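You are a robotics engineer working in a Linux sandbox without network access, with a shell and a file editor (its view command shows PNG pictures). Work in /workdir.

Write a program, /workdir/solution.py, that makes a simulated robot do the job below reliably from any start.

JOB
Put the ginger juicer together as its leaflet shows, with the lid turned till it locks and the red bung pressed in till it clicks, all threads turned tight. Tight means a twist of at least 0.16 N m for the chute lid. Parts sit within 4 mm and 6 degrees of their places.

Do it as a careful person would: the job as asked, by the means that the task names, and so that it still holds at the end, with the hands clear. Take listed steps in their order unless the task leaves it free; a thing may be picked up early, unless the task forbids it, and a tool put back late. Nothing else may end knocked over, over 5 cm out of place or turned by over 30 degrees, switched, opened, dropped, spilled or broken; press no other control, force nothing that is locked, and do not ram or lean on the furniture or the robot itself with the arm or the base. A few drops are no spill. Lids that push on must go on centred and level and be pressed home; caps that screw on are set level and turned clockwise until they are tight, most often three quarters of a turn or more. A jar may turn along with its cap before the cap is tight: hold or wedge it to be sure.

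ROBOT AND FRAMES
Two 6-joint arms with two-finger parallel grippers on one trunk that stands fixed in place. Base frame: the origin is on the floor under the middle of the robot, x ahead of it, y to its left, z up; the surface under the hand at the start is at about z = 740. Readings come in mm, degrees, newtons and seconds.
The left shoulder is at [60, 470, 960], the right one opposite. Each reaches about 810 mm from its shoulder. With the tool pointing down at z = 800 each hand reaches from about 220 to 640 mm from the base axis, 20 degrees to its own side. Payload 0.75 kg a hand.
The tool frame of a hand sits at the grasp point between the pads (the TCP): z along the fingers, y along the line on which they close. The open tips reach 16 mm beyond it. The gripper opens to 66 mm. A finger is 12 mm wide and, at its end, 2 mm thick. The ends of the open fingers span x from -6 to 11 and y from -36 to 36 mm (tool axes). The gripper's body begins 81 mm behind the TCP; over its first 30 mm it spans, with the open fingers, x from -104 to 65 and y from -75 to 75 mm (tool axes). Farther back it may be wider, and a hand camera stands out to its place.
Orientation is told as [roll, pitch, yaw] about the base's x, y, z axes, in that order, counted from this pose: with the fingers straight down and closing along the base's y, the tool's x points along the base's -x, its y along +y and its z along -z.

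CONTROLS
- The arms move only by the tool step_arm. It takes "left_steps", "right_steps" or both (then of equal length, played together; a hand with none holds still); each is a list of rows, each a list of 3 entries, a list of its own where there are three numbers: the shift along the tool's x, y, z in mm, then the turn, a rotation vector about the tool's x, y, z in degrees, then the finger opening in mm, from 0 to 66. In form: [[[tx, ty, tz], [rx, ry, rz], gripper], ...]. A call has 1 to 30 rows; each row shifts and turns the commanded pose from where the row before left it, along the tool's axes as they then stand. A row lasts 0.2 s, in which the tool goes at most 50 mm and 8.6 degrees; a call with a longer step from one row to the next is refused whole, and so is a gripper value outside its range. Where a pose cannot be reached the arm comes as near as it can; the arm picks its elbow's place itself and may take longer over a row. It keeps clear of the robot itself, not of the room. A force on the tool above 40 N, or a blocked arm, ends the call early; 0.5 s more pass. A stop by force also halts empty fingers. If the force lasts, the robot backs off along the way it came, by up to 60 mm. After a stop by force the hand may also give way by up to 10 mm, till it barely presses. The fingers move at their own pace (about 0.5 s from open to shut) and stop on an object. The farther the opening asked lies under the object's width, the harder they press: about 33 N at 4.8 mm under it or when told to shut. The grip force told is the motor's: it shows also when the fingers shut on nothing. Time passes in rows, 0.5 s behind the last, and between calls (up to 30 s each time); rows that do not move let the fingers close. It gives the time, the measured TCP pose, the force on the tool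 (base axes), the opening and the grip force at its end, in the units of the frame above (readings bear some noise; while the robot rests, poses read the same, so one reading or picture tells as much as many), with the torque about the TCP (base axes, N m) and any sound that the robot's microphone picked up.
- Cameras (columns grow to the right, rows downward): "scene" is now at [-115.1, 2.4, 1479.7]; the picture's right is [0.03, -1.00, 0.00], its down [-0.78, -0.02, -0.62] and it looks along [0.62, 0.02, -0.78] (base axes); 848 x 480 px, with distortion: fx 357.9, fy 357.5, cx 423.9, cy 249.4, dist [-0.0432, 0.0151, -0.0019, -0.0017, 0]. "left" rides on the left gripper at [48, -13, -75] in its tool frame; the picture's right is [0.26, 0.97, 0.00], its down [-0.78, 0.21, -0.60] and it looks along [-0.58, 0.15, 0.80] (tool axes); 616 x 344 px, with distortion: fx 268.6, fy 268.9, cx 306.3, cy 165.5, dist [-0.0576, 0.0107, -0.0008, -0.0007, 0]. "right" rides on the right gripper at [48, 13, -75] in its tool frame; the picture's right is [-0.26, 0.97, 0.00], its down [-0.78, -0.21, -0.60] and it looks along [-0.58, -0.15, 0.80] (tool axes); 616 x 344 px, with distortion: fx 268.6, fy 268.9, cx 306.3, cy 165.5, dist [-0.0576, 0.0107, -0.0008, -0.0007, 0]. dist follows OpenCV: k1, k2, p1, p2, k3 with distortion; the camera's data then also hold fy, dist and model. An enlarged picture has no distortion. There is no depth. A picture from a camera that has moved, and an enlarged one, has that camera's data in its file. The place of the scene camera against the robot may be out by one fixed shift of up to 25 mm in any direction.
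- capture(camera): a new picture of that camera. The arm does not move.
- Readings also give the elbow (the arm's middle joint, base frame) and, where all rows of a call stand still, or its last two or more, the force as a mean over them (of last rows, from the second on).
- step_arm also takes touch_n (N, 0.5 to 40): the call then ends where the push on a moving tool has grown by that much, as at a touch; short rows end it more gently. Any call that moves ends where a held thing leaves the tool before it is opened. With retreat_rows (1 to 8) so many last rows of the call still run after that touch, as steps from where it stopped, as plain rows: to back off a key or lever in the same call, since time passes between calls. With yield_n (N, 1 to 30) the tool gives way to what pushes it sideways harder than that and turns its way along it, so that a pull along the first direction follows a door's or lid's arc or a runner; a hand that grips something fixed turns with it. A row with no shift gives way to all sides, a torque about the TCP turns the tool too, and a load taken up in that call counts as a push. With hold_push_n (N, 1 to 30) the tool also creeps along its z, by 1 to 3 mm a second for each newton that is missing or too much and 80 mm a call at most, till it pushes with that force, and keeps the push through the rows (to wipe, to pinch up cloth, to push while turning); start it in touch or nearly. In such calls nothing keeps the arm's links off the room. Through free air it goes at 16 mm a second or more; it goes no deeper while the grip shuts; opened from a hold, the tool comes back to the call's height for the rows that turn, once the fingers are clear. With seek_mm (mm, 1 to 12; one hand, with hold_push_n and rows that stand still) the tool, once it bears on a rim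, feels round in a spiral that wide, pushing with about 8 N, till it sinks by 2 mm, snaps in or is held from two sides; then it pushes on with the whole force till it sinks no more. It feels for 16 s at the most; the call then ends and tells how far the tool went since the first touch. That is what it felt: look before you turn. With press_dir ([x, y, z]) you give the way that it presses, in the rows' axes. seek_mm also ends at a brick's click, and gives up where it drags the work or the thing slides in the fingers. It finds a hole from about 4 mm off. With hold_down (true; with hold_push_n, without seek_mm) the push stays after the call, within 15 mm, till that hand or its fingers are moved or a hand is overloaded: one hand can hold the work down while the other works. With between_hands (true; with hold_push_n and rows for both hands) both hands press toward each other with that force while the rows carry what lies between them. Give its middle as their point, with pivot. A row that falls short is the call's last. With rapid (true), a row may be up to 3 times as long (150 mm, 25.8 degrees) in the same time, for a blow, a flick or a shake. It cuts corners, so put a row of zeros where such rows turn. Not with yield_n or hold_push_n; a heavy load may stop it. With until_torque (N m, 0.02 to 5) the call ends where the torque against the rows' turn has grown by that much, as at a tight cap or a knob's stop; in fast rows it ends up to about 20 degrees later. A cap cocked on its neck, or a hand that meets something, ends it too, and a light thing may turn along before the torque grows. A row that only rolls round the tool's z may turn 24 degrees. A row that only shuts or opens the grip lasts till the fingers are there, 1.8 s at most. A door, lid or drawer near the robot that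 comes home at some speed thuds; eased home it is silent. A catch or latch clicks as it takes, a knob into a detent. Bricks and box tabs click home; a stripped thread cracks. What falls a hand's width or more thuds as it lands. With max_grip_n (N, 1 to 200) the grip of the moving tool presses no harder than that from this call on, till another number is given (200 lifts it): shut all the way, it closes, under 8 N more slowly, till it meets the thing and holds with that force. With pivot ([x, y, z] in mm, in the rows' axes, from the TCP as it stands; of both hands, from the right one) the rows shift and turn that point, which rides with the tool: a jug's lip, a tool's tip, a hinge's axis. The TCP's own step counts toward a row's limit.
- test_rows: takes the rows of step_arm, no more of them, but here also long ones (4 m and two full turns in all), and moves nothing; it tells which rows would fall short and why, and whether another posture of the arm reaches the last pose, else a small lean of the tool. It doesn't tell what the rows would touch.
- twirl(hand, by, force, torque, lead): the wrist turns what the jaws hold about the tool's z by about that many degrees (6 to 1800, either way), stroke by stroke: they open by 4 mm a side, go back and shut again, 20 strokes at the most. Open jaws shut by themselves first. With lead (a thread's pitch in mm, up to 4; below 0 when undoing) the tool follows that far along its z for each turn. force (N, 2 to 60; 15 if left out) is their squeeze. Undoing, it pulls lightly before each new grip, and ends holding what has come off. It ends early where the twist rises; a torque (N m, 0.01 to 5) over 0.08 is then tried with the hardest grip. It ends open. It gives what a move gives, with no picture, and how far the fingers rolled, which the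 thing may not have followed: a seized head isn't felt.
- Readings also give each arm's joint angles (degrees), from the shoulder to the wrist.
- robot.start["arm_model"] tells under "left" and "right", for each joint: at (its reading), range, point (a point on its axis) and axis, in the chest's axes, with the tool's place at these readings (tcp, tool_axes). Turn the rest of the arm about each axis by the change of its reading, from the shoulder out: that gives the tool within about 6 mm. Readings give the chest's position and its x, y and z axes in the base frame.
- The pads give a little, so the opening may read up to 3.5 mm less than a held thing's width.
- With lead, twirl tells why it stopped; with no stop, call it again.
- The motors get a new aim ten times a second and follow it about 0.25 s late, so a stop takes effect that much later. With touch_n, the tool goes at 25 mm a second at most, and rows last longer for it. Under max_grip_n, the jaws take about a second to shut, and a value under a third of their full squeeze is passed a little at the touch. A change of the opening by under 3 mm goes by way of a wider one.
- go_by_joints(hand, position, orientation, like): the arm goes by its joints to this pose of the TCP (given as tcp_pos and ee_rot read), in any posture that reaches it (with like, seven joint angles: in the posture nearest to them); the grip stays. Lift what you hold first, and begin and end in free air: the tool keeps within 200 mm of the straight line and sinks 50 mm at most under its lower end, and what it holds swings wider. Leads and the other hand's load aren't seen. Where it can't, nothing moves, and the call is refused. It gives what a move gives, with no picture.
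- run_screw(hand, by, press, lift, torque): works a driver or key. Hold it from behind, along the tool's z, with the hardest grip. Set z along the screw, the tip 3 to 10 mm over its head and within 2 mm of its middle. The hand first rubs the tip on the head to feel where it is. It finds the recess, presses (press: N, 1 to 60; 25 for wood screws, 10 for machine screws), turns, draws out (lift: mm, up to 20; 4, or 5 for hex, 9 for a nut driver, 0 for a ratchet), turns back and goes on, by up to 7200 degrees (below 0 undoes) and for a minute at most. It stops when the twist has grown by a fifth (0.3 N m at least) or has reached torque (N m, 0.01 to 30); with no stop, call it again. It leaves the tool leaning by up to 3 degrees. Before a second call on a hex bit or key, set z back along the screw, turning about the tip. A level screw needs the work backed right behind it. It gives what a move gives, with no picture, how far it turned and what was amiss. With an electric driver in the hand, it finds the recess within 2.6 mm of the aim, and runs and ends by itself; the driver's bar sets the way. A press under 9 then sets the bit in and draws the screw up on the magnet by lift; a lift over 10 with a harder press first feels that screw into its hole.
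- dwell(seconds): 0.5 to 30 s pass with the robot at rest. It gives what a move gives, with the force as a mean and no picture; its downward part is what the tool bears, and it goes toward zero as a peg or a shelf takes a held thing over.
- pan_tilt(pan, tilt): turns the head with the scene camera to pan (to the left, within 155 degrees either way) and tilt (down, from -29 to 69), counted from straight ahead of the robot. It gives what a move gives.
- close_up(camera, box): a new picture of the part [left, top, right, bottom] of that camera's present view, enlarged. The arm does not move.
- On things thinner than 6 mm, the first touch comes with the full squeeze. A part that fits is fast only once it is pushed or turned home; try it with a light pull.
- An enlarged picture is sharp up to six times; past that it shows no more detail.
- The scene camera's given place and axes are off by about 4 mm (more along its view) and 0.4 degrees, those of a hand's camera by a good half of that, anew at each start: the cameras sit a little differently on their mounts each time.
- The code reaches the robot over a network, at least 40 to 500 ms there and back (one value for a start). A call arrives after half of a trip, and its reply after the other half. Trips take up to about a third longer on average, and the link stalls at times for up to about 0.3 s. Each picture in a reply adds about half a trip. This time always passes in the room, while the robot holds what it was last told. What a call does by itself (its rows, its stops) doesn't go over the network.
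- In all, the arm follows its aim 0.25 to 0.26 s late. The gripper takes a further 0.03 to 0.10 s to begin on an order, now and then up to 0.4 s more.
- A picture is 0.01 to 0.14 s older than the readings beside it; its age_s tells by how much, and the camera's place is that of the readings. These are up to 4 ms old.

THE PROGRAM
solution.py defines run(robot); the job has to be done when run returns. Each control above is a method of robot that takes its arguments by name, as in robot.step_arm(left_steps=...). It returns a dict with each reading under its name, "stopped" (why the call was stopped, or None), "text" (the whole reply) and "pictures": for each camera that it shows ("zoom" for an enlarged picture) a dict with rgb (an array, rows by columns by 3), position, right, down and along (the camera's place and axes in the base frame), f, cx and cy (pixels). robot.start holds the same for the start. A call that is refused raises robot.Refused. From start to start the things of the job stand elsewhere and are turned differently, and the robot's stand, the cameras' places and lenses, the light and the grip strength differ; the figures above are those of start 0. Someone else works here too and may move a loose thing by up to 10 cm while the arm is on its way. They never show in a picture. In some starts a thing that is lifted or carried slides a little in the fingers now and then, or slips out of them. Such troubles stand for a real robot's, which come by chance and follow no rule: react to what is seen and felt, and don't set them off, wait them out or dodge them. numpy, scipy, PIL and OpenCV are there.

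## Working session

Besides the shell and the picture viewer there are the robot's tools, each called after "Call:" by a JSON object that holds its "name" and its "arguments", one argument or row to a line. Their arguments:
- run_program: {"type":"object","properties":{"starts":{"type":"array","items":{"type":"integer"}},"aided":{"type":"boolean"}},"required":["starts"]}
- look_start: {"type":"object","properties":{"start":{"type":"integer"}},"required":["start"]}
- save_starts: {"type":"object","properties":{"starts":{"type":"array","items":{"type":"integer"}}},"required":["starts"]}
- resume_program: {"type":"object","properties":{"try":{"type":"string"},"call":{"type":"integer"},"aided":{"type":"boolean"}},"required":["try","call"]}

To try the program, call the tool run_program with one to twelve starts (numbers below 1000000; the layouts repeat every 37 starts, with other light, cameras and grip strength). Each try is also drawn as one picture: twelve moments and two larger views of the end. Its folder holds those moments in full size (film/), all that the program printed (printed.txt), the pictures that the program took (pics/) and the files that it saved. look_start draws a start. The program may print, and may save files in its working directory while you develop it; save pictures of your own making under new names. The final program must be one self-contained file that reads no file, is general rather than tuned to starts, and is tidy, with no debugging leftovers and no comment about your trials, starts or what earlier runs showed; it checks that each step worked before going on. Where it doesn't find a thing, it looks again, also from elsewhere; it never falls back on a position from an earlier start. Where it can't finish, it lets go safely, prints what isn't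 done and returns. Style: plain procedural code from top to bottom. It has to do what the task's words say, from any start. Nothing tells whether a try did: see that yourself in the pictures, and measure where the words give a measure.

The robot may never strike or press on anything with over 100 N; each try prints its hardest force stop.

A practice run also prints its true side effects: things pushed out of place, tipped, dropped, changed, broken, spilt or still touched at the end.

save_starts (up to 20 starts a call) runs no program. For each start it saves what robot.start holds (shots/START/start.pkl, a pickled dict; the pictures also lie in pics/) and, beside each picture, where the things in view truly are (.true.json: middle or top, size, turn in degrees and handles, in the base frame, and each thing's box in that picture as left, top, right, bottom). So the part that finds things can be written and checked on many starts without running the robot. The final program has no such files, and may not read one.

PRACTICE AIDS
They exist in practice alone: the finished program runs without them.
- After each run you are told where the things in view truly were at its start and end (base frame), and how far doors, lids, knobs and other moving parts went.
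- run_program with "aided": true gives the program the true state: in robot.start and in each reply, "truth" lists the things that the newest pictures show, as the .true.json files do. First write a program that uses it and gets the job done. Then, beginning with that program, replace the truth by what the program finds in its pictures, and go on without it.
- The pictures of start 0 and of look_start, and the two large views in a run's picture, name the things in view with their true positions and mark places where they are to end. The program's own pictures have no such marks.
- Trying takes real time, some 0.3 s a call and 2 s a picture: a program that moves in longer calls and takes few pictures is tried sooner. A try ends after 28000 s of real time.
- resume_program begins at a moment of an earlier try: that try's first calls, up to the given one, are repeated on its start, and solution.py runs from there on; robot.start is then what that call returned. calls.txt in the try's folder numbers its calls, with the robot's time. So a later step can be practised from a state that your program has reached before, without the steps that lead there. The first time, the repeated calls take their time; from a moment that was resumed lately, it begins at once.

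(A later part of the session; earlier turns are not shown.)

```bash
cd /workdir; cat src/10_geometry.py src/20_shapes.py
```

```text
import collections
import contextlib
import functools
import itertools

import cv2
import numpy as np
from scipy.ndimage import maximum_filter
from scipy.spatial import ConvexHull, cKDTree
from scipy.spatial.transform import Rotation

UP = np.array([0.0, 0.0, 1.0])


# ---------------------------------------------------------------- poses

def unit(v):
    v = np.asarray(v, float)
    return v / np.maximum(np.linalg.norm(v, axis=-1, keepdims=True), 1e-12)


def turn(vector_deg):
    return cv2.Rodrigues(np.radians(np.asarray(vector_deg, float)))[0]


def turn_of(R):
    return Rotation.from_matrix(R).as_rotvec(degrees=True)


def frame(p=(0, 0, 0), R=None):
    T = np.eye(4)
    T[:3, 3] = p
    if R is not None:
        T[:3, :3] = R
    return T


def inverse(T):
    return frame(-T[:3, :3].T @ T[:3, 3], T[:3, :3].T)


def apply(T, points):
    return np.asarray(points, float) @ T[:3, :3].T + T[:3, 3]


def twist(six, pivot):
    """The motion that shifts by six[:3] (mm) and turns by six[3:] (degrees) about the pivot."""
    R = turn(six[3:])
    return frame(pivot + six[:3] - R @ pivot, R)


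def between(A, B, share):
    return frame(A[:3, 3] + share * (B[:3, 3] - A[:3, 3]), turn(share * turn_of(B[:3, :3] @ A[:3, :3].T)) @ A[:3, :3])


def angle_between(a, b):
    return float(np.degrees(np.arccos(np.clip(unit(a) @ unit(b), -1, 1))))


def swing(a, b):
    """The shortest rotation that takes direction a to direction b."""
    axis = np.cross(a, b)
    if np.linalg.norm(axis) < 1e-9:
        axis = np.cross(a, [0.8, 0.6, 0.0])
    return turn(unit(axis) * angle_between(a, b))


def heading(degrees):
    return np.array([np.cos(np.radians(degrees)), np.sin(np.radians(degrees)), 0.0])


def bearing(v):
    return float(np.degrees(np.arctan2(v[1], v[0])))


def wrap(degrees):
    return (degrees + 180.0) % 360.0 - 180.0


# ---------------------------------------------------------------- solids

def lathe(profile, colour, at=(0, 0), drawn=True):
    """A solid of revolution. The profile (radius, height) runs up the outside and down the inside."""
    a = np.array(profile, float)
    b = np.roll(a, -1, axis=0)
    normal = unit(np.c_[b[:, 1] - a[:, 1], a[:, 0] - b[:, 0]])
    before = np.roll(normal, 1, axis=0)
    centre = np.array([at[0], at[1], 0.0])
    edges = [np.zeros((0, 10))]
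    for (r, z), n0, n1 in zip(a, before, normal):
        if drawn and r > 0 and n0 @ n1 < 0.9:
            phi = np.linspace(0, 2 * np.pi, int(24 + 1.2 * r), endpoint=False)
            out = np.c_[np.cos(phi), np.sin(phi), 0 * phi]
            n = unit(n0 + n1)
            edges.append(np.c_[centre + r * out + z * UP, np.cross(UP, out), n[0] * out + n[1] * UP, np.ones_like(phi)])
    used = a[:, 0] + b[:, 0] > 0
    return dict(a=a[used], b=b[used], normal=normal[used], centre=centre, colour=colour, drawn=drawn,
                edges=np.vstack(edges), profile=a)


def block(corners, colour, drawn=True, pitch=4.0):
    """The convex solid around some points."""
    corners = np.array(corners, float)
    hull = ConvexHull(corners)
    edges = [np.zeros((0, 10))]
    for i, (face, others) in enumerate(zip(hull.simplices, hull.neighbors)):
        for k, j in enumerate(others):
            n0, n1 = hull.equations[i, :3], hull.equations[j, :3]
            if drawn and j > i and n0 @ n1 < 0.85:
                p, q = corners[np.delete(face, k)]
                count = int(np.clip(np.linalg.norm(q - p) / pitch, 1, 40))
                s = (np.arange(count)[:, None] + 0.5) / count
                edges.append(np.c_[p + s * (q - p), np.tile(np.r_[unit(q - p), unit(n0 + n1), 1.0], (count, 1))])
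    planes = np.unique(hull.equations.round(6), axis=0)
    return dict(planes=planes, corners=corners[hull.vertices], colour=colour, drawn=drawn, edges=np.vstack(edges))


def box(x, y, z, colour, **options):
    return block([(a, b, c) for a in x for b in y for c in z], colour, **options)


def slab(half_x, half_y, radius, z, colour, **options):
    """A plate with rounded corners."""
    outline = [(sx * (half_x - radius + radius * np.cos(a)), sy * (half_y - radius + radius * np.sin(a)))
               for sx in (-1, 1) for sy in (-1, 1) for a in np.radians(np.arange(0, 91, 22.5))]
    return block([(x, y, h) for x, y in outline for h in z], colour, **options)


def skin_of(solid, pitch=5.0):
    """Points all over a solid's surface, with their normals."""
    out = []
    if 'planes' in solid:
        hull = ConvexHull(solid['corners'])
        for face, plane in zip(hull.simplices, hull.equations):
            p, q, r = solid['corners'][face]
            n = int(np.clip(max(np.linalg.norm(q - p), np.linalg.norm(r - p), np.linalg.norm(r - q)) / pitch, 1, 30))
            out += [np.r_[p + (q - p) * i / n + (r - p) * j / n, plane[:3]] for i in range(n + 1) for j in range(n + 1 - i)]
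        out = np.array(out)
        return out[np.unique(np.round(out[:, :3] / (0.7 * pitch)), axis=0, return_index=True)[1]]
    for a, b, n in zip(solid['a'], solid['b'], solid['normal']):
        count = int(np.ceil(np.linalg.norm(b - a) / pitch))
        for r, z in a + (b - a) * (np.arange(count)[:, None] + 0.5) / count:
            phi = np.linspace(0, 2 * np.pi, int(4 + 2 * np.pi * r / pitch), endpoint=False)
            radial = np.c_[np.cos(phi), np.sin(phi), 0 * phi]
            out.append(np.c_[solid['centre'] + r * radial + z * UP, n[0] * radial + n[1] * UP])
    return np.vstack(out)


def shape(*solids, pitch=5.0, cord=None):
    """A rigid thing made of solids and perhaps a round cord (path, radius), with creases, surface points and bounding ball."""
    solids = [dict(s, skin=skin_of(s, pitch)) for s in solids]
    skin = np.vstack([s['skin'] for s in solids])
    middle = (skin[:, :3].min(0) + skin[:, :3].max(0)) / 2
    return dict(solids=solids, edges=np.vstack([s['edges'] for s in solids]), skin=skin, middle=middle, cord=cord,
                colours=np.concatenate([[s['colour']] * len(s['skin']) for s in solids]),
                reach=np.linalg.norm(skin[:, :3] - middle, axis=1).max() + 3)


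def hides(form, points, eye):
    """Which points (in the shape's frame) the shape hides from the eye."""
    hidden = np.zeros(len(points), bool)
    ray = eye - points
    s = np.clip(((form['middle'] - points) * ray).sum(1) / (ray * ray).sum(1), 0, 1)
    near = np.flatnonzero(np.linalg.norm(points + s[:, None] * ray - form['middle'], axis=1) < form['reach'])
    for solid in form['solids']:
        if solid['colour'] == 'clear' or not len(near):
            continue
        o, d = points[near], ray[near]
        if 'planes' in solid:
            height = o @ solid['planes'][:, :3].T + solid['planes'][:, 3]
            rate = d @ solid['planes'][:, :3].T + 1e-9
            t = -height / rate
            hit = np.maximum(np.where(rate < 0, t, 0).max(1), 0) < np.minimum(np.where(rate > 0, t, 1).min(1), 1)
        else:
            o = o - solid['centre']
            z0 = solid['a'][:, 1]
            rise = solid['b'][:, 1] - z0
            rise = np.where(np.abs(rise) < 0.01, 0.01, rise)
            slope = (solid['b'][:, 0] - solid['a'][:, 0]) / rise
            r, dr = solid['a'][:, 0] + slope * (o[:, 2:] - z0), slope * d[:, 2:]
            A = (d[:, :2] ** 2).sum(1)[:, None] - dr * dr + 1e-9
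            B = (o[:, :2] * d[:, :2]).sum(1)[:, None] - r * dr
            disc = B * B - A * ((o[:, :2] ** 2).sum(1)[:, None] - r * r)
            root = np.sqrt(np.maximum(disc, 0))
            hit = np.zeros(len(near), bool)
            for t in ((-B - root) / A, (-B + root) / A):
                along = (o[:, 2:] + t * d[:, 2:] - z0) / rise
                hit |= ((disc > 0) & (t > 0) & (t < 1) & (along >= 0) & (along <= 1)).any(1)
        hidden[near[hit]] = True
        near = near[~hit]
    return hidden


def outline_of(form, eye):
    """Creases and contour lines seen from the eye: rows of point, tangent, outward normal, weight."""
    rows = [form['edges']]
    if form['cord']:
        path, radius = form['cord']
        along = unit(np.gradient(path, axis=0))
        out = unit(np.cross(along, path - eye))
        rows += [np.c_[path + s * radius * out, along, s * out, np.ones(len(path))] for s in (-1, 1)]
    for solid in form['solids']:
        if 'planes' in solid or not solid['drawn']:
            continue
        e = eye - solid['centre']
        away, towards = max(np.hypot(e[0], e[1]), 1e-6), np.arctan2(e[1], e[0])
        for a, b, n in zip(solid['a'], solid['b'], solid['normal']):
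            count = int(np.linalg.norm(b - a) / 3.0)
            c = (a[0] - n[1] / n[0] * (e[2] - a[1])) / away if n[0] > 0.1 else 9
            if count and abs(c) < 0.98:
                rz = a + (b - a) * (np.arange(count)[:, None] + 0.5) / count
                for phi in (towards + np.arccos(c), towards - np.arccos(c)):
                    out = np.array([np.cos(phi), np.sin(phi), 0.0])
                    same = np.r_[n[0] * UP - n[1] * out, n[0] * out + n[1] * UP, 1.0]
                    rows.append(np.c_[solid['centre'] + rz[:, :1] * out + rz[:, 1:] * UP, np.tile(same, (count, 1))])
    return np.vstack(rows)


def gap_to(form, points):
    """Distance of points (in the shape's frame) from the shape; negative inside."""
    gap = np.full(len(points), 1e3)
    for solid in form['solids']:
        if 'planes' in solid:
            own = (points @ solid['planes'][:, :3].T + solid['planes'][:, 3]).max(1)
        else:
            q = points - solid['centre']
            r, z = np.hypot(q[:, 0], q[:, 1])[:, None], q[:, 2:]
            (r0, z0), (dr, dz) = solid['a'].T, (solid['b'] - solid['a']).T
            s = np.clip(((r - r0) * dr + (z - z0) * dz) / (dr * dr + dz * dz), 0, 1)
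            own = np.hypot(r - r0 - s * dr, z - z0 - s * dz).min(1)
            crossed = ((z0 > z) != (z0 + dz > z)) & (r < r0 + dr * (z - z0) / np.where(dz == 0, 1, dz))
            own = np.where(crossed.sum(1) % 2, -own, own)
        gap = np.minimum(gap, own)
    return gap



# ---------------------------------------------------------------- the juicer, the board and the hands (mm)

TABLE_Z, BOARD_Z = 740.0, 752.0
DECK_X, DECK_Z = 192.0, 843.0
BOARD_HALF = np.array([379.7, 167.3])
RING_X = 99.1
HOLDER_DEPTH = 6.0


def cup_shape(colour):
    return shape(lathe([(0, 0), (27.1, 0), (28.4, 1.3), (28.4, 72), (25.4, 72), (25.4, 3), (0, 3)], colour))


def base_shape():
    solids = [slab(135.8, 59.8, 33.2, (0, 9.4), 'dark'),
              lathe([(0, 9.4), (58.2, 9.4), (58.2, 81.9), (51.9, 99.5), (0, 99.5)], 'white'),
              lathe([(45.6, 99.8), (51.2, 99.8), (51.2, 109), (47.6, 109), (45.6, 106)], 'steel'),
              lathe([(0, 100), (5.4, 100), (5.4, 121), (2.7, 125), (0, 125)], 'steel'),
              box((-13.2, 13.2), (53.3, 64.9), (60, 94.3), 'fork')]
    for s in (-1, 1):
        solids.append(lathe([(29.6, 9.4), (34.1, 9.4), (34.1, 17), (30.9, 17), (29.6, 14.7)], 'dark', at=(s * RING_X, 0)))
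        solids.append(block([(s * x, y, z) for y in (53.3, 64.9)
                             for x, z in ((6, 94.3), (13.9, 94.3), (13.9, 127.8), (9.7, 127.8), (6, 121))], 'fork'))
    return shape(*solids)


def auger_shape():
    s = np.linspace(0, 1, 80)
    radius = 22.2 - 4.0 * s
    thread = np.c_[radius * np.cos(4 * np.pi * s), radius * np.sin(4 * np.pi * s), 7.0 + 29.4 * s]
    return shape(lathe([(0, 0), (22.3, 0), (16, 40), (0, 40)], 'brown'),
                 lathe([(0, 40), (8, 40), (8, 53.9), (6.7, 55.2), (0, 55.2)], 'steel'), cord=(thread, 3.9))


def leaflet_shape():
    def leaning(solid, middle, colour, **options):
        return block((solid['corners'][:, ::-1] + middle) @ turn([0, -30, 0]), colour, **options)
    return shape(leaning(box((-149, 149), (-209, 209), (0, 2), 'white'), (0, 0, 149), 'white'),
                 leaning(slab(32.5, 73.3, 18, (-1, 0), 'dark'), (0, -120, 44), 'dark'),
                 leaning(slab(12, 32, 8, (-1, 0), 'dark'), (0, 40, 32), 'dark', drawn=False), pitch=14)


SHAPES = {
    'board': shape(slab(*BOARD_HALF, 8.4, (0, 12), 'wood'), pitch=40),
    'leaflet': leaflet_shape(),
    'base': base_shape(),
    'holder': shape(lathe([(7, 0), (15.9, 0), (15.9, 13.9), (7, 13.9)], 'wood'), pitch=3.5),
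    'juice cup': cup_shape('green'),
    'pulp cup': cup_shape('dark'),
    'sieve': shape(lathe([(0, 0), (21.5, 0), (23.5, 2), (23.5, 14), (29.1, 14), (29.1, 24.1), (24.9, 24.1), (20.8, 14.2),
                          (18.9, 4.1), (0, 4.1)], 'grey'), pitch=4),
    'bowl': shape(lathe([(8.8, 0), (42.7, 0), (44.6, 1.9), (44.6, 61.4), (40.9, 61.4), (40.9, 5.2), (8.8, 5.2)], 'clear'),
                  box((-91.3, -43), (-11.7, 11.7), (13, 25.3), 'green'),
                  lathe([(6.1, 25.3), (10.4, 25.3), (10.4, 33.8), (6.1, 33.8)], 'green', at=(-77.3, 0)),
                  box((43, 89.2), (-14.6, 14.6), (14, 31.8), 'dark'),
                  box((-4.6, 4.6), (43, 63.6), (12.6, 35.8), 'dark')),
    'bung': shape(lathe([(0, 0), (4, 0), (5.5, 1.5), (5.5, 8), (10.4, 8), (10.4, 20.3), (9.2, 22.2), (0, 22.2)], 'red'), pitch=3),
    'cage': shape(lathe([(35, 40), (39.7, 40), (39.7, 49.9), (36.1, 49.9), (35, 48.3)], 'orange'),
                  lathe([(35, 0), (37, 0), (39.7, 2.8), (39.7, 6.8), (35, 6.8)], 'orange'), pitch=4),
    'strainer': shape(lathe([(30.4, 44.7), (33.7, 44.7), (33.7, 55.6), (31.3, 55.6), (30.4, 54)], 'dark'),
                      lathe([(30.4, 8.6), (33.7, 8.6), (33.7, 44.7), (30.4, 44.7)], 'mesh', drawn=False),
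                      lathe([(29, 0), (31.3, 0), (32.2, 3), (32.2, 8.6), (27, 8.6)], 'dark')),
    'auger': auger_shape(),
    'lid': shape(lathe([(45.5, 0), (49.1, 0), (49.1, 12.7), (48, 14.6), (24.3, 14.6), (24.3, 53.3), (21, 53.3), (19.8, 51.7),
                        (19.8, 10.6), (45.5, 10.6)], 'dark')),
    'hopper': shape(lathe([(15.7, 0), (17.4, 0), (18.8, 1.4), (18.8, 14), (23, 14), (29.5, 19.9), (29.5, 32), (25.85, 32),
                           (25.85, 20.2), (15.7, 18.4)], 'white'), pitch=4),
    'pusher': shape(lathe([(0, 0), (12.5, 0), (14.2, 1.7), (14.2, 43.9), (20.9, 43.9), (20.9, 48.9), (11, 48.9), (12.5, 73),
                           (11.7, 76), (10.1, 78), (0, 78)], 'green'), pitch=4),
}


def part(seat, entry, into, grips, fall=0.0, sinks=0.0):
    """Where a part is set on the base, how far above that it starts to engage, what takes it, how it can be held
    (radius and height of the pads' middle, thickness there, and 1 from the top or -1 from the bottom),
    how far it may slide home by itself, and how much lower it ends when it is fastened."""
    return dict(seat=np.array(seat, float), entry=entry, into=into, grips=grips, fall=fall, sinks=sinks)


CUP_GRIPS = [(0, 58, 56.8, 1), (26.9, 67, 3.0, 1), (0, 24, 56.8, -1)]
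PARTS = {
    'juice cup': part((-RING_X, 0, 9.4), 8, 'base', CUP_GRIPS),
    'pulp cup': part((RING_X, 0, 9.4), 8, 'base', CUP_GRIPS),
    'sieve': part((-RING_X, 0, 67.4), 14, 'juice cup', [(0, 20.5, 58.2, 1), (27, 20.5, 4.2, 1), (0, 6, 47.0, -1)], fall=2),
    'bowl': part((0, 0, 100), 25, 'base', [(42.7, 54.5, 3.7, 1)]),
    'bung': part((-77.3, 0, 132.1), 2, 'bowl', [(0, 17, 20.8, 1), (0, 13, 20.8, -1)], sinks=6.3),
    'cage': part((0, 0, 105.2), 56, 'bowl', [(37.4, 45, 4.7, 1), (37.4, 4, 4.7, -1)], fall=19),
    'strainer': part((0, 0, 105.2), 56, 'cage', [(32, 50.5, 3.3, 1), (30, 4.5, 4.5, -1)], fall=12),
    'auger': part((0, 0, 105.2), 56, 'strainer', [(0, 49, 16.0, 1), (0, 12, 46.0, -1)], fall=4),
    'lid': part((0, 0, 156), 6, 'bowl', [(0, 40, 48.6, 1), (47.3, 5, 3.6, -1)], sinks=3.0),
    'hopper': part((0, 0, 189), 17, 'lid', [(0, 27, 59.0, 1), (27.7, 27.5, 3.7, 1), (0, 7, 37.6, -1)]),
    'pusher': part((0, 0, 165), 56, 'hopper', [(0, 65, 24.0, 1), (0, 24, 28.4, -1)], fall=2),
}

WIDEST = 66.0
PAD = np.array([3.9, 0.0, 12.0])


def finger_solids(side, spare):
    """The end and the root of a finger whose tip touches y = 0, thickened by some spare."""
    def level(z, x0, x1, y0, y1):
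        return [(x, side * y, z) for x in (x0 - spare, x1 + spare) for y in (y0 - spare, y1 + spare)]
    waist = level(-25, -15.2, 17.2, 3.7, 19.1)
    end = block(level(16 + spare, -1, 8.8, -0.1, 1.8) + waist, 'dark', drawn=not spare, pitch=1.5)
    edges = end['edges']
    end['edges'] = edges[(edges[:, 2] > -24) & ((edges[:, 6] < 0.3) | (side * edges[:, 7] > -0.3))]
    root = block(waist + level(-46, -26, 27, 5.6, 26.5) + level(-54, -27, 28.5, 6.5, 27) + level(-72, -19, 19, 7, 27),
                 'dark', drawn=False)
    return end, root


FINGER_ENDS = {side: shape(finger_solids(side, 0)[0], pitch=4.5) for side in (-1, 1)}
FINGER_ROOTS = {side: shape(finger_solids(side, 0)[1], pitch=14) for side in (-1, 1)}
FINGER_SCREENS = {side: shape(*finger_solids(side, 1.2), pitch=14) for side in (-1, 1)}
PALM = shape(box((-20, 20), (-76, 76), (-100, -69), 'dark', drawn=False),
             box((19, 65), (-24, 24), (-111, -65), 'dark', drawn=False),
             block([(x, y, z) for y in (-25, 25) for x, z in ((-19, -81), (-104, -88), (-112, -100), (-100, -145), (-19, -135))],
                   'dark', drawn=False),
             box((-40, 30), (-32, 32), (-215, -100), 'dark', drawn=False), pitch=16)
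LIMB = shape(lathe([(0, -20), (36, -20), (36, 320), (0, 320)], 'dark', drawn=False), pitch=25)
```

```bash
cd /workdir; cat src/60_looking.py src/65_survey.py
```

```text
# ---------------------------------------------------------------- looking with a hand's camera

def calibrate_camera(arm, reply):
    """Find where the camera sits on the hand, from the outline of the fingers in its picture."""
    view = view_of(reply['pictures'][arm['hand']])
    view['T'] = arm['nominal'] = inverse(read_pose(reply, arm['hand'])) @ view['T']
    fit([view], finger_bodies(np.eye(4), arm['width'], FINGER_ENDS), [freedom([view], view['T'][:3, 3], 2.3, 0.2)], guesses=60)
    arm['camera'], arm['views'] = view['T'], [view]


def hand_view(job, arm):
    view = view_of(job['robot'].capture(camera=arm['hand'])['pictures'][arm['hand']])
    take_readings(arm, view['T'] @ inverse(arm['nominal']))
    T = true_pose(arm)
    view['T'], view['screens'] = T @ arm['camera'], finger_bodies(T, arm['width'], FINGER_SCREENS)
    if arm['held']:
        job['things'][arm['held']]['T'] = T @ inverse(arm['grasp'])
    return view


def middle_of(thing):
    return apply(thing['T'], thing['shape']['middle'])


def carried_by(job, name):
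    """A thing and all the mounted parts that ride on it."""
    return [name] + [n for rider in job['mounted'] if PARTS[rider]['into'] == name for n in carried_by(job, rider)]


def under(name):
    """The things that a mounted part rides on, each with how far it may have slid since the last look (mm)."""
    into = PARTS[name]['into']
    return {'base': 0.3} if into == 'base' else {into: 0.9 if into == 'bowl' else 0.4, **under(into)}


def play(job, name, mm):
    """The freedom of a thing that may be off by about so many mm, staying on what it rests on."""
    thing = job['things'][name]
    members = [job['things'][n] for n in carried_by(job, name)]
    degrees = np.degrees(mm / thing['shape']['reach'])
    spin = {'board': degrees, 'base': degrees, 'bowl': 2.7 * degrees, 'auger': degrees}.get(name, 0.01)
    if name in job['mounted'] or thing['T'][2, 2] > 0.9995:
        lean = min(0.5 * mm, 0.4) if name in job['mounted'] else 0.02
        return freedom(members, thing['T'][:3, 3], [mm, mm, lean], [lean, lean, spin], thing['T'][:3, :3])
    return freedom(members, middle_of(thing), mm, [degrees, degrees, spin], thing['T'][:3, :3])


def scene_view(job, centre, size):
    """An enlarged picture from the head's camera that spans about so many mm around a point."""
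    wide = job['scene']
    pixel, depth = project(wide, centre)
    height, width = wide['image'].shape[:2]
    half = np.clip(size * wide['f'][0] / depth[0] / height, 1 / 6, 1) * np.array([width, height]) / 2
    middle = np.clip(pixel[0], half, [width, height] - half)
    view = view_of(job['robot'].close_up(camera='scene', box=np.r_[middle - half, middle + half].tolist())['pictures']['zoom'])
    view['T'] = job['scene shift'] @ view['T']
    view['screens'] = [body for arm in job['arms'].values() for body in arm_bodies(arm)]
    return view


def in_view(view, thing):
    pixels, depth = project(view, middle_of(thing))
    margin = -view['f'][0] * thing['shape']['reach'] / max(depth[0], 30)
    return bool(in_picture(view, pixels, depth, margin)[0] and depth[0] < 1.6 * view['f'][0])


def way_out(T):
    """The direction nearest to straight up in which the fingers slide off what lies between them."""
    return unit(UP - T[2, 1] * T[:3, 1])


def fit_held(job, arm, views, swings=(0,)):
    """Find how the held part sits between the pads, where it may have slid or swung; gives the freedom that it is left with."""
    thing, T = job['things'][arm['held']], true_pose(arm)
    start, pad, tries = thing['T'], apply(T, PAD), []
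    for slid, swung in [(0, 0)] + list(itertools.product((0, 7, 14), swings)):
        thing['T'] = twist(np.r_[-slid * way_out(T), swung * T[:3, 1]], pad) @ start
        mm, degrees, guesses = ([4, 1.5, 4], [4, 12, 8], 100) if tries else ([1.5, 0.8, 1.5], [2, 3, 2], 40)
        slip = freedom([thing], pad, mm, degrees, T[:3, :3])
        share = fit(views, [thing], [slip], guesses=guesses)[0][0]
        tries.append((share - 0.04 * bool(tries), thing['T'], slip))
        if share > 0.87:
            break
    _, thing['T'], slip = max(tries, key=lambda entry: entry[0])
    arm['grasp'] = inverse(thing['T']) @ T
    if len(swings) > 1: say('held', [round(t[0], 2) for t in tries])  # dev
    return dict(slip, root=np.linalg.cholesky(4 * slip['doubt'] + 0.1 * np.eye(6)))


def look(job, arm, from_head=None, **loose):
    """Take a picture with the hand's camera, and one of a point from the head if asked, and correct by them the
    hand's pose, its load and the loose things (name=mm).

    Gives, for each thing in view, the share of its edges that were seen and their number.
    """
    things = job['things']
    views = arm['views'] = [hand_view(job, arm)]
    if from_head is not None:
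        views.append(scene_view(job, from_head, 190))
    slips = [fit_held(job, arm, views[:1])] if arm['held'] else []
    names = [name for name, thing in things.items()
             if name in ('board', 'base', arm['held']) or (name != 'leaflet' and any(in_view(view, thing) for view in views))]
    before = {name: thing['T'] for name, thing in things.items()}
    H = error_effects(arm)
    rig = dict(members=[views[0]] + views[0]['screens'] + [things[arm['held']] for _ in slips], pivot=true_pose(arm)[:3, 3],
               root=np.linalg.cholesky(H @ arm['doubt'] @ H.T))
    freedoms = [rig] + slips + [play(job, name, mm) for name, mm in loose.items() if name in names]
    guesses = int(np.clip(25 * np.abs(rig['root'][:3]).max() + 15 * max(loose.values(), default=0), 30, 250))
    seen = dict(zip(names, fit(views, [things[name] for name in names], freedoms, guesses=guesses)))
    standing = np.array([seen[name] for name in names if name != arm['held']])
    seen['all'] = (standing[:, 0] @ standing[:, 1] / max(standing[:, 1].sum(), 1), int(standing[:, 1].sum()))
    if seen['all'][0] > 0.45 and seen['all'][1] > 30:
        learn_error(arm, rig['shift'], rig['doubt'])
    else:
        for name, T in before.items():
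            things[name]['T'] = T
    if arm['held']:
        arm['grasp'] = inverse(things[arm['held']]['T']) @ true_pose(arm)
    report_look(job, arm, views, seen, rig)  # dev
    return seen


def well_seen(seen, name, share=0.55):
    return name in seen and seen[name][0] > share and seen[name][1] >= 20


def refit(job, views, name, starts, mm, degrees):
    """Fit a part to these views from each of some poses, the likeliest first, and keep what fits best."""
    thing, others, tries = job['things'][name], others_than(job, name), []
    for T in starts:
        thing['T'] = T
        loose = freedom([thing], middle_of(thing), mm, [degrees, degrees, degrees if name in YAWS else 0.01], T[:3, :3])
        share, count = fit(views, [thing], [loose], others, int(30 + 25 * mm))[0]
        tries.append((count * (share - 0.5) * (0.8 if tries else 1), share, thing['T']))
    say('refit', name, [(round(a), round(b, 2), T[:3, 3].round(1), round(angle_between(T[:3, 2], UP), 1)) for a, b, T in tries])  # dev
    _, share, thing['T'] = max(tries, key=lambda entry: entry[0])
    return share


def find_key(job, view):
    """Turn the auger's model so that its thread ends at the notch in the view, which tells how its hexagon stands.

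    Tells whether that was newly found.
    """
    auger = job['things']['auger']
    angles, radii = np.arange(0, 360, 1.5), np.arange(16.5, 21.6, 0.5)
    ring = apply(auger['T'], [radius * heading(angle) + 38 * UP for radius in radii for angle in angles])
    pixels, depth = project(view, ring)
    screens = view['screens'] + [dict(auger, T=raised(auger['T'], -2.5, auger['T'][:3, 2]))]
    free = (in_picture(view, pixels, depth) & unhidden(view, ring, screens)).reshape(len(radii), -1)
    colour = np.log(cv2.remap(view['image'], pixels.reshape(len(radii), -1, 2).astype(np.float32), None, cv2.INTER_LINEAR) + 20)
    steps = np.linalg.norm(np.roll(colour, 1, 1) - np.roll(colour, -1, 1), axis=2)
    steps = np.sqrt(steps * (np.roll(free, 3, 1) & np.roll(free, -3, 1))).mean(0) ** 2
    notch = angles[steps.argmax()]
    say('key', notch, round(steps.max(), 2), round(steps[np.abs(wrap(angles - notch)) > 10].max(), 2), free.mean().round(2), round(bearing((auger['T'] @ frame(R=about_z(notch)))[:3, 0])), tr_line('auger'))  # dev
    if steps.max() < max(0.15, 1.4 * steps[np.abs(wrap(angles - notch)) > 10].max()):
        return False
    auger.update(T=auger['T'] @ frame(R=about_z(notch)), keyed=True, misfits=[])
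    return True


def lacks_key(job, name):
    return name == 'auger' and not job['things'][name].get('keyed')


# ---------------------------------------------------------------- surveying the table

WORK_AREA = np.array([[190.0, -590.0, TABLE_Z], [835.0, 590.0, TABLE_Z + 110]])
MOSAIC_F = 1050.0
SURE = 0.68
YAWS = {'base': range(0, 360, 10), 'bowl': range(0, 360, 12), 'leaflet': range(-24, 25, 4), 'auger': range(0, 360, 90)}


def table_view(job):
    """One sharp view of the whole table, joined from enlarged pictures of the head's camera."""
    wide = job['scene']
    corners = np.stack(np.meshgrid(*WORK_AREA.T), -1).reshape(-1, 3)
    size = np.array(wide['image'].shape[1::-1])
    pixels = np.clip(project(wide, corners)[0], 0, size)
    low, high, tile = pixels.min(0), pixels.max(0), size / 3.0
    columns, rows = (np.linspace(a, b - t, int(np.ceil((b - a - 14) / (t - 14)))) for a, b, t in zip(low, high, tile))
    flat = dict(wide, f=np.full(2, MOSAIC_F), c=np.zeros(2), dist=np.zeros(5))
    pixels = project(flat, corners)[0]
    flat['c'], size = -pixels.min(0), np.ptp(pixels, axis=0).astype(int)
    total = np.zeros((size[1], size[0], 4), np.float32)
    for left, top in [(left, top) for top in rows for left in columns]:
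        reply = job['robot'].close_up(camera='scene', box=[left, top, left + tile[0], top + tile[1]])
        piece = view_of(reply['pictures']['zoom'])
        scale = flat['f'] / piece['f']
        placing = np.c_[np.diag(scale), flat['c'] - PIXEL_CENTRE - scale * (piece['c'] - PIXEL_CENTRE)]
        weight = np.outer(*[np.minimum(np.arange(n), np.arange(n)[::-1]).clip(0, 20) for n in piece['image'].shape[:2]])
        layers = np.dstack([piece['image'] * weight[..., None], weight]).astype(np.float32)
        total += cv2.warpAffine(layers, placing, tuple(size.tolist()))
    flat['image'] = total[..., :3] / np.maximum(total[..., 3:], 1e-3)
    flat['screens'] = [body for arm in job['arms'].values() for body in arm_bodies(arm)]
    return flat


def pixels_at(view, layer, points):
    """What a layer of the view holds where these points show, and whether they do show."""
    pixels, depth = project(view, points.reshape(-1, 3))
    shown = in_picture(view, pixels, depth)
    column, row = np.where(shown[:, None], pixels + 0.5, 0).astype(int).T
    return layer[row, column].reshape(points.shape[:-1] + layer.shape[2:]), shown.reshape(points.shape[:-1])


def ground_grid(pitch):
    axes = [np.arange(low, high, pitch) for low, high in WORK_AREA.T[:2]]
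    return np.stack(np.meshgrid(*axes, [BOARD_Z], indexing='ij'), -1)[:, :, 0]


def guess_board(view):
    """Roughly where the wooden board lies on the white table."""
    grid, options = ground_grid(4.0), []
    middle = grid.mean((0, 1))
    inner, outer = (tuple(((BOARD_HALF + band) / 2).astype(int).tolist()) for band in (0, 24))
    for yaw in np.arange(-15, 15.1, 1.5):
        places = middle + (grid - middle) @ about_z(-yaw)
        colour = pixels_at(view, view['image'], places)[0] + 6
        warmth = np.log(colour[..., 0] / colour[..., 2])
        wood = (np.abs(warmth - np.percentile(warmth, 20) - 0.44) < 0.22).astype(np.float32)
        merit = 2 * cv2.boxFilter(wood, -1, inner, normalize=False) - 1.5 * cv2.boxFilter(wood, -1, outer, normalize=False)
        options.append((merit.max(), frame(places.reshape(-1, 3)[merit.argmax()] - 12 * UP, about_z(yaw - 90))))
    return max(options, key=lambda option: option[0])[1]


def find_board(job, view):
    """Find the board, and by its known size the height and lean of the head's camera."""
    board, before = dict(shape=SHAPES['board'], T=guess_board(view)), view['T']
    for mm, degrees in ((12, 1.0), (2, 0.3)):
        share = fit([view], [board], [freedom([view], view['T'][:3, 3], [0.01, 0.01, mm], [0.4, 0.4, 0.01]),
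                                      freedom([board], board['T'][:3, 3], [mm, mm, 0.01], [0.01, 0.01, degrees])], guesses=200)[0][0]
    if share < 0.4:
        raise Trouble('the board is not to be seen')
    job['things']['board'], job['scene shift'] = board, view['T'] @ inverse(before)
    job['scene']['T'] = view['T']


# Brightness, redness and yellowness of each material against the board's wood (logarithms), and how much they vary.
# Dark plastic may also show the sheen of the wood that it mirrors, or lie in deep shade.
TONES = {'wood': ((-0.1, 0.04, 0.0), (0.3, 0.08, 0.09)), 'white': ((-0.02, -0.11, -0.24), (0.35, 0.07, 0.08)),
         'grey': ((-0.33, -0.09, -0.23), (0.22, 0.07, 0.08)), 'steel': ((-0.2, -0.07, -0.18), (0.4, 0.1, 0.12)),
         'clear': ((-0.31, -0.11, -0.24), (0.18, 0.08, 0.08)), 'mesh': ((-0.4, 0.0, -0.08), (0.25, 0.11, 0.16)),
         'dark': ((-1.35, -0.04, -0.18), (0.6, 0.13, 0.17)), 'green': ((-0.38, -0.6, 0.38), (0.5, 0.22, 0.22)),
         'red': ((-0.8, 0.8, -0.06), (0.4, 0.25, 0.17)), 'orange': ((-0.38, 0.38, 0.52), (0.35, 0.16, 0.3)),
         'brown': ((-0.9, 0.28, 0.17), (0.3, 0.13, 0.19))}
TONES['fork'] = TONES['dark']
SHEEN, SHADE = ((-0.7, 0.08, -0.03), (0.35, 0.1, 0.13)), ((-2.2, 0.22, -0.24), (0.5, 0.25, 0.17))


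def read_materials(job, view):
    """Add to a view, in per cent, how much each pixel looks like each material and like an edge of each direction."""
    smooth = cv2.GaussianBlur(view['image'], (0, 0), 0.8) + 6
    grid = ground_grid(12.0).reshape(-1, 3)
    colour, shown = pixels_at(view, smooth, grid[ground_under(job, grid) == BOARD_Z])
    if shown.sum() < 20:
        raise Trouble('the board is not to be seen')
    colour = colour[shown]
    warmth = np.log(colour[:, 0] / colour[:, 2])
    wood = np.median(colour[colour[:, 1] * warmth.clip(0, 0.5) >= np.median(colour[:, 1] * warmth.clip(0, 0.5))], axis=0)
    tone = np.log(smooth / wood) @ np.float32([[0, 1, 0], [1, -1, 1], [0, 0, -1]])
    layers = view['layers'] = np.zeros(tone.shape[:2] + (len(TONES) + DIRECTIONS,), np.uint8)

    def match(mean, spread):
        return np.exp(-0.5 * (((tone - np.float32(mean)) / np.float32(spread)) ** 2).sum(2))

    for k, material in enumerate(TONES):
        also = np.maximum(0.4 * match(*SHEEN), 0.7 * match(*SHADE)) if material == 'dark' else 0
        layers[..., k] = 100 * np.maximum(match(*TONES[material]), also) + 0.5
    across, down = (cv2.Sobel(smooth, -1, *order, scale=0.25) for order in ((1, 0), (0, 1)))
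    slopes = [np.linalg.norm(across * np.float32(np.cos(a)) + down * np.float32(np.sin(a)), axis=2)
              for a in np.arange(DIRECTIONS) * np.pi / DIRECTIONS]
    steepest = np.max(slopes, axis=0) + 1e-3
    power = np.maximum(steepest / np.sqrt(0.4 + smooth.mean(2) / 200) - 5, 0)
    for k, slope in enumerate(slopes, len(TONES)):
        edge = power / (power + 14) * np.clip((slope / steepest - 0.75) / 0.2, 0, 1)
        layers[..., k] = 100 * cv2.GaussianBlur(cv2.dilate(edge, np.ones((3, 3))), (0, 0), 1.5) + 0.5


def covered_by(view, bodies):
    """Which pixels these bodies cover."""
    mask = np.zeros(view['image'].shape[:2], np.uint8)
    for body in bodies:
        for solid in body['shape']['solids']:
            pixels, depth = project(view, apply(body['T'], solid['skin'][:, :3]))
            if depth.min() > 20:
                cv2.fillConvexPoly(mask, cv2.convexHull(pixels.round().astype(np.int32)), 1)
    return mask > 0


def visible_skin(view, body, others, count):
    """Some surface points of a body that face the camera, and the layers of their materials."""
    T, form = body['T'], body['shape']
    chosen = np.random.default_rng(0).permutation(len(form['skin']))[:4 * count]
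    skin = form['skin'][chosen]
    points = apply(T, skin[:, :3] + 0.3 * skin[:, 3:])
    keep = (unit(view['T'][:3, 3] - points) * (skin[:, 3:] @ T[:3, :3].T)).sum(1) > 0.3
    keep[keep] = in_picture(view, *project(view, points[keep]))
    keep[keep] = unhidden(view, points[keep], [opaque(body)] + others)
    return points[keep], np.array([list(TONES).index(colour) for colour in form['colours'][chosen][keep]], int)


def scan(view, layers, form, R, places):
    """How well a shape, turned by R, matches the view's layers at each of these nearby places."""
    anchor = places.mean(0)
    body = dict(shape=form, T=frame(anchor, R))
    edges, _, normals = edges_in(dict(view, screens=[]), body, most=260)
    skin, materials = visible_skin(view, body, [], 100)
    if min(len(edges), len(skin)) < 10:
        return np.zeros(len(places))
    points, kinds = np.vstack([skin, edges]), np.r_[materials, len(TONES) + direction_of(normals)]
    pixels = project(view, points)[0]
    moves = np.stack([project(view, points + 5 * e)[0] - project(view, points - 5 * e)[0] for e in np.eye(3)]) / 10
    column, row = (np.clip(pixels[:, k].astype(np.float32) + 0.5 + (places - anchor).astype(np.float32) @ moves[..., k].astype(np.float32),
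                           0, layers.shape[1 - k] - 1).astype(np.int32) for k in (0, 1))
    values = layers.ravel()[(row * layers.shape[1] + column) * layers.shape[2] + kinds]
    return values @ np.r_[balanced(materials), balanced(kinds[len(skin):])] / 200


def lying_poses(job, name, places, step=15):
    """The ways in which a part can lie or stand on its head: its turn, and its origin at each of the places."""
    points, tilts = SHAPES[name]['skin'][:, :3], np.arange(0, 181, 2)
    level = np.c_[places[:, :2], ground_under(job, places)]
    depths = np.array([((points - points.mean(0)) @ turn([tilt, 0, 0])[2]).min() for tilt in tilts])
    for tilt in tilts[(depths == maximum_filter(depths, 15)) & (tilts > 30)]:
        for yaw in range(0, 360, step) if tilt < 170 or name == 'bowl' else (0,):
            R = about_z(yaw) @ turn([tilt, 0, 0])
            yield R, level - (R @ SHAPES[name]['middle']) * [1, 1, 0] - (points @ R[2]).min() * UP


def standing_poses(job, name, places):
    """The ways in which a thing can stand on the board or the table, or lean from the one to the other."""
    points, board = SHAPES[name]['skin'][:, :3], job['things']['board']['T']
    foot = np.hypot(*points[points[:, 2] < 3, :2].T).max() * (name in PARTS)
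    local = apply(inverse(board), places)[:, :2]
    beyond = local - np.clip(local, -BOARD_HALF + 6, BOARD_HALF - 6)
    gap, side = np.linalg.norm(beyond, axis=1) - 6, np.round(np.degrees(np.arctan2(*beyond.T[::-1])) / 45) % 8
    level = np.c_[places[:, :2], np.where(gap < 1, BOARD_Z, TABLE_Z) + HOLDER_DEPTH * (name == 'bung')]
    for yaw in YAWS.get(name, (0,)):
        yield about_z(yaw), level[(gap < 1) | (gap > foot - 3)]
        for tilt in np.degrees(np.arcsin(np.minimum(12 / foot / np.array([1.1, 1.7]), 0.5))) if foot > 10 else ():
            for k in range(8):
                R = turn(np.cross(UP, board[:3, :3] @ heading(45 * k)) * tilt) @ about_z(yaw)
                leaning = places[(side == k) & (gap > -6) & (gap < foot + 4)]
                yield R, leaning * [1, 1, 0] + (TABLE_Z + foot * np.sin(np.radians(tilt))) * UP


def has_room(thing, others, slack):
    """Whether a thing neither lies inside another nor reaches through the leaflet."""
    points = surface([thing])[::5]
    near = [other for other in others
            if np.linalg.norm(middle_of(other) - middle_of(thing)) < other['shape']['reach'] + thing['shape']['reach']]
    return all(np.mean(gap_to(other['shape'], apply(inverse(other['T']), points))
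                       < (2 if other['shape'] is SHAPES['leaflet'] else -slack)) <= 0.025 * slack for other in near)


def likely_poses(job, view, name, others, fallen, count=5):
    """The few resting poses in which a thing matches the view best."""
    form, eye = SHAPES[name], view['T'][:3, 3]
    backdrop = [thing for thing in others if thing['shape'] is SHAPES['leaflet']]
    covered = covered_by(view, [thing for thing in others if thing['shape'] is not SHAPES['leaflet']] + view['screens'])
    covered[[0, -1]] = covered[:, [0, -1]] = True
    layers = np.where(covered[..., None], np.uint8(20), view['layers'])
    places = ground_grid(3.5 if form['reach'] < 80 else 7.0).reshape(-1, 3)
    middles = places + form['middle'][2] * UP * (not fallen) + form['middle'] * [1, 0, -0.6] * (name == 'leaflet')
    distance = np.linalg.norm(middles - eye, axis=1)
    keep = pixels_at(view, covered, middles)[1] & (places[:, 0] > DECK_X)
    keep[keep] = unhidden(view, middles[keep], backdrop)
    size = 2 * form['reach'] * view['f'][0] / np.median(distance[keep]) if keep.any() else 1
    colour = max(TONES, key=lambda colour: np.sum(form['colours'] == colour) * (0.01 if colour in ('white', 'mesh') else 1))
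    area = cv2.boxFilter(view['layers'][..., list(TONES).index(colour)] * ~covered, cv2.CV_32F, (int(size) + 1,) * 2)
    keep &= pixels_at(view, area, middles)[0] > 6 * np.mean(form['colours'] == colour)
    found = []
    for R, origins in (lying_poses if fallen else standing_poses)(job, name, places[keep]):
        cells = (origins[:, :2] // (0.17 * (eye[2] - BOARD_Z))) @ [1, 1000]
        for cell in np.unique(cells):
            near = origins[cells == cell]
            scores = scan(view, layers, form, R, near)
            for _ in range(3):
                found.append((scores.max(), frame(near[scores.argmax()], R)))
                scores[np.linalg.norm(near - near[scores.argmax()], axis=1) < form['reach']] = 0
    probes = form['skin'][::len(form['skin']) // 20, :3] * (1 if name in ('base', 'bowl', 'leaflet') else UP)
    chosen = []
    for score, T in sorted(found, key=lambda entry: -entry[0]):
        if len(chosen) == count or score < 0.24:
            break
        apart = [np.linalg.norm(apply(T, probes) - apply(other, probes), axis=1).max() for other in chosen]
        if min(apart, default=np.inf) > 0.35 * form['reach'] and has_room(dict(shape=form, T=T), others, 3):
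            chosen.append(T)
            job.setdefault('scores', []).append(round(score, 2))  # dev
    return chosen


def likeness(view, thing, others):
    """From 0 to 1: how well the edges and colours in the view agree with a thing where it is thought to be."""
    share, count = support([view], [thing], others)[0]
    points, materials = visible_skin(view, thing, others + view['screens'], 500)
    met = pixels_at(view, view['layers'], points)[0][np.arange(len(points)), materials] / 100
    numbers = np.bincount(materials, minlength=1)
    means = (np.bincount(materials, met, 1) + 1) / (numbers + 2)
    colour = np.exp(np.log(np.minimum(means / 0.5, 1)) @ numbers ** 0.25 / max((numbers ** 0.25).sum(), 1))
    return share * colour ** 0.6 * min(count / 40, 1)


def bring_to_rest(job, thing, eye):
    """Slide a thing along the line of sight till it just touches the board or the table."""
    board = job['things']['board']
    points = apply(thing['T'], np.vstack([thing['shape']['edges'][:, :3], thing['shape']['skin'][:, :3]]))
    points, ray = points[points[:, 2] < points[:, 2].min() + 16], unit(middle_of(thing) - eye)
    slides = np.arange(-20, 20, 0.5)
    gaps = np.array([min(gap_to(board['shape'], apply(inverse(board['T']), points + s * ray)).min(),
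                         points[:, 2].min() + s * ray[2] - TABLE_Z) for s in slides])
    thing['T'] = raised(thing['T'], slides[np.argmin(np.abs(gaps) + 0.25 * np.abs(slides))], ray)


def refine(job, view, name, T, others):
    """A thing fitted to the view from a rough pose."""
    thing, flat = dict(shape=SHAPES[name], T=T), T[2, 2] > 0.9999
    spin = {'base': 5, 'bowl': 6, 'leaflet': 3, 'auger': 40}.get(name, 0.01)
    if flat:
        mm = 2 + thing['shape']['reach'] / 60
        fit([view], [thing], [freedom([thing], T[:3, 3], [mm, mm, 0.01], [0.01, 0.01, spin])], others, 40)
        return thing
    for mm, degrees in ((3, 6), (1, 2)):
        fit([view], [thing], [freedom([thing], middle_of(thing), mm, [degrees, degrees, spin], thing['T'][:3, :3])], others, 40)
        bring_to_rest(job, thing, view['T'][:3, 3])
    return thing


def stuck_poses(job, name):
    """How a part may rest at its seat: on it, on the way down to it, or, the bung, leaning in its hole."""
    seat = seat_of(job, name)
    if name == 'bung':
        return [seat] + [seat @ twist(np.r_[0, 0, 0, 20 * heading(angle)], 4 * UP) for angle in range(0, 360, 60)]
    return [raised(seat, height) @ frame(R=about_z(spin))
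            for height in range(0, PARTS[name]['entry'] + 4, 9) for spin in ((0, 180) if name == 'auger' else (0,))]


def on_the_juicer(job, view, name, others):
    """Candidates for a part that has left the hand and may have stayed at its seat."""
    if name not in job['lifted'] or PARTS[name]['into'] not in ['base'] + job['mounted']:
        return []
    candidates = [dict(shape=SHAPES[name], T=T) for T in stuck_poses(job, name)]
    for thing in candidates:
        fit([view], [thing], [freedom([thing], middle_of(thing), [1.5, 1.5, 3], [4, 4, 60 if name == 'auger' else 0.01])], others, 60)
    return candidates


def merit_of(job, view, name, thing):
    """A candidate's likeness, lessened if it is not upright and if it may be no more than a picture on the leaflet."""
    others, middle = others_than(job, name), middle_of(thing)
    if not has_room(thing, others, 2):
        return 0.0
    backdrop = [other for other in others if other['shape'] is SHAPES['leaflet'] and middle[2] < BOARD_Z + 45]
    printed = not unhidden(view, middle[None] + 300 * unit(middle - view['T'][:3, 3]), backdrop)[0]
    return likeness(view, thing, others) * np.interp(thing['T'][2, 2], [-1, 0, 0.8], [0.87, 0.95, 1]) * (0.85 if printed else 1)


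def search(job, view, names):
    """Search a view for things, first standing and then lying, and note those that are there."""
    things, candidates = job['things'], []
    for fallen in (False, True):
        for name in [name for name in names if name not in things and (name in PARTS or not fallen)]:
            t0 = time.time()  # dev
            others = others_than(job, name)
            own = [refine(job, view, name, T, others) for T in likely_poses(job, view, name, others, fallen)]
            own += [] if fallen else on_the_juicer(job, view, name, others)
            merits = [merit_of(job, view, name, thing) for thing in own]
            candidates += [(name, thing) for thing, merit in zip(own, merits) if merit > 0.3]
            job.setdefault('cands', []).extend((name, m, t['T'], time.time() - t0) for t, m in zip(own, merits))  # dev
            if not fallen and max(merits, default=0) > (0.3 if name == 'leaflet' else SURE):
                things[name] = own[np.argmax(merits)]
    while candidates:
        merits = [merit_of(job, view, name, thing) * (name not in things) for name, thing in candidates]
        name, thing = candidates[np.argmax(merits)]
        if max(merits) < 0.55:
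            break
        things[name] = dict(thing, doubtful=max(merits) < SURE)
```

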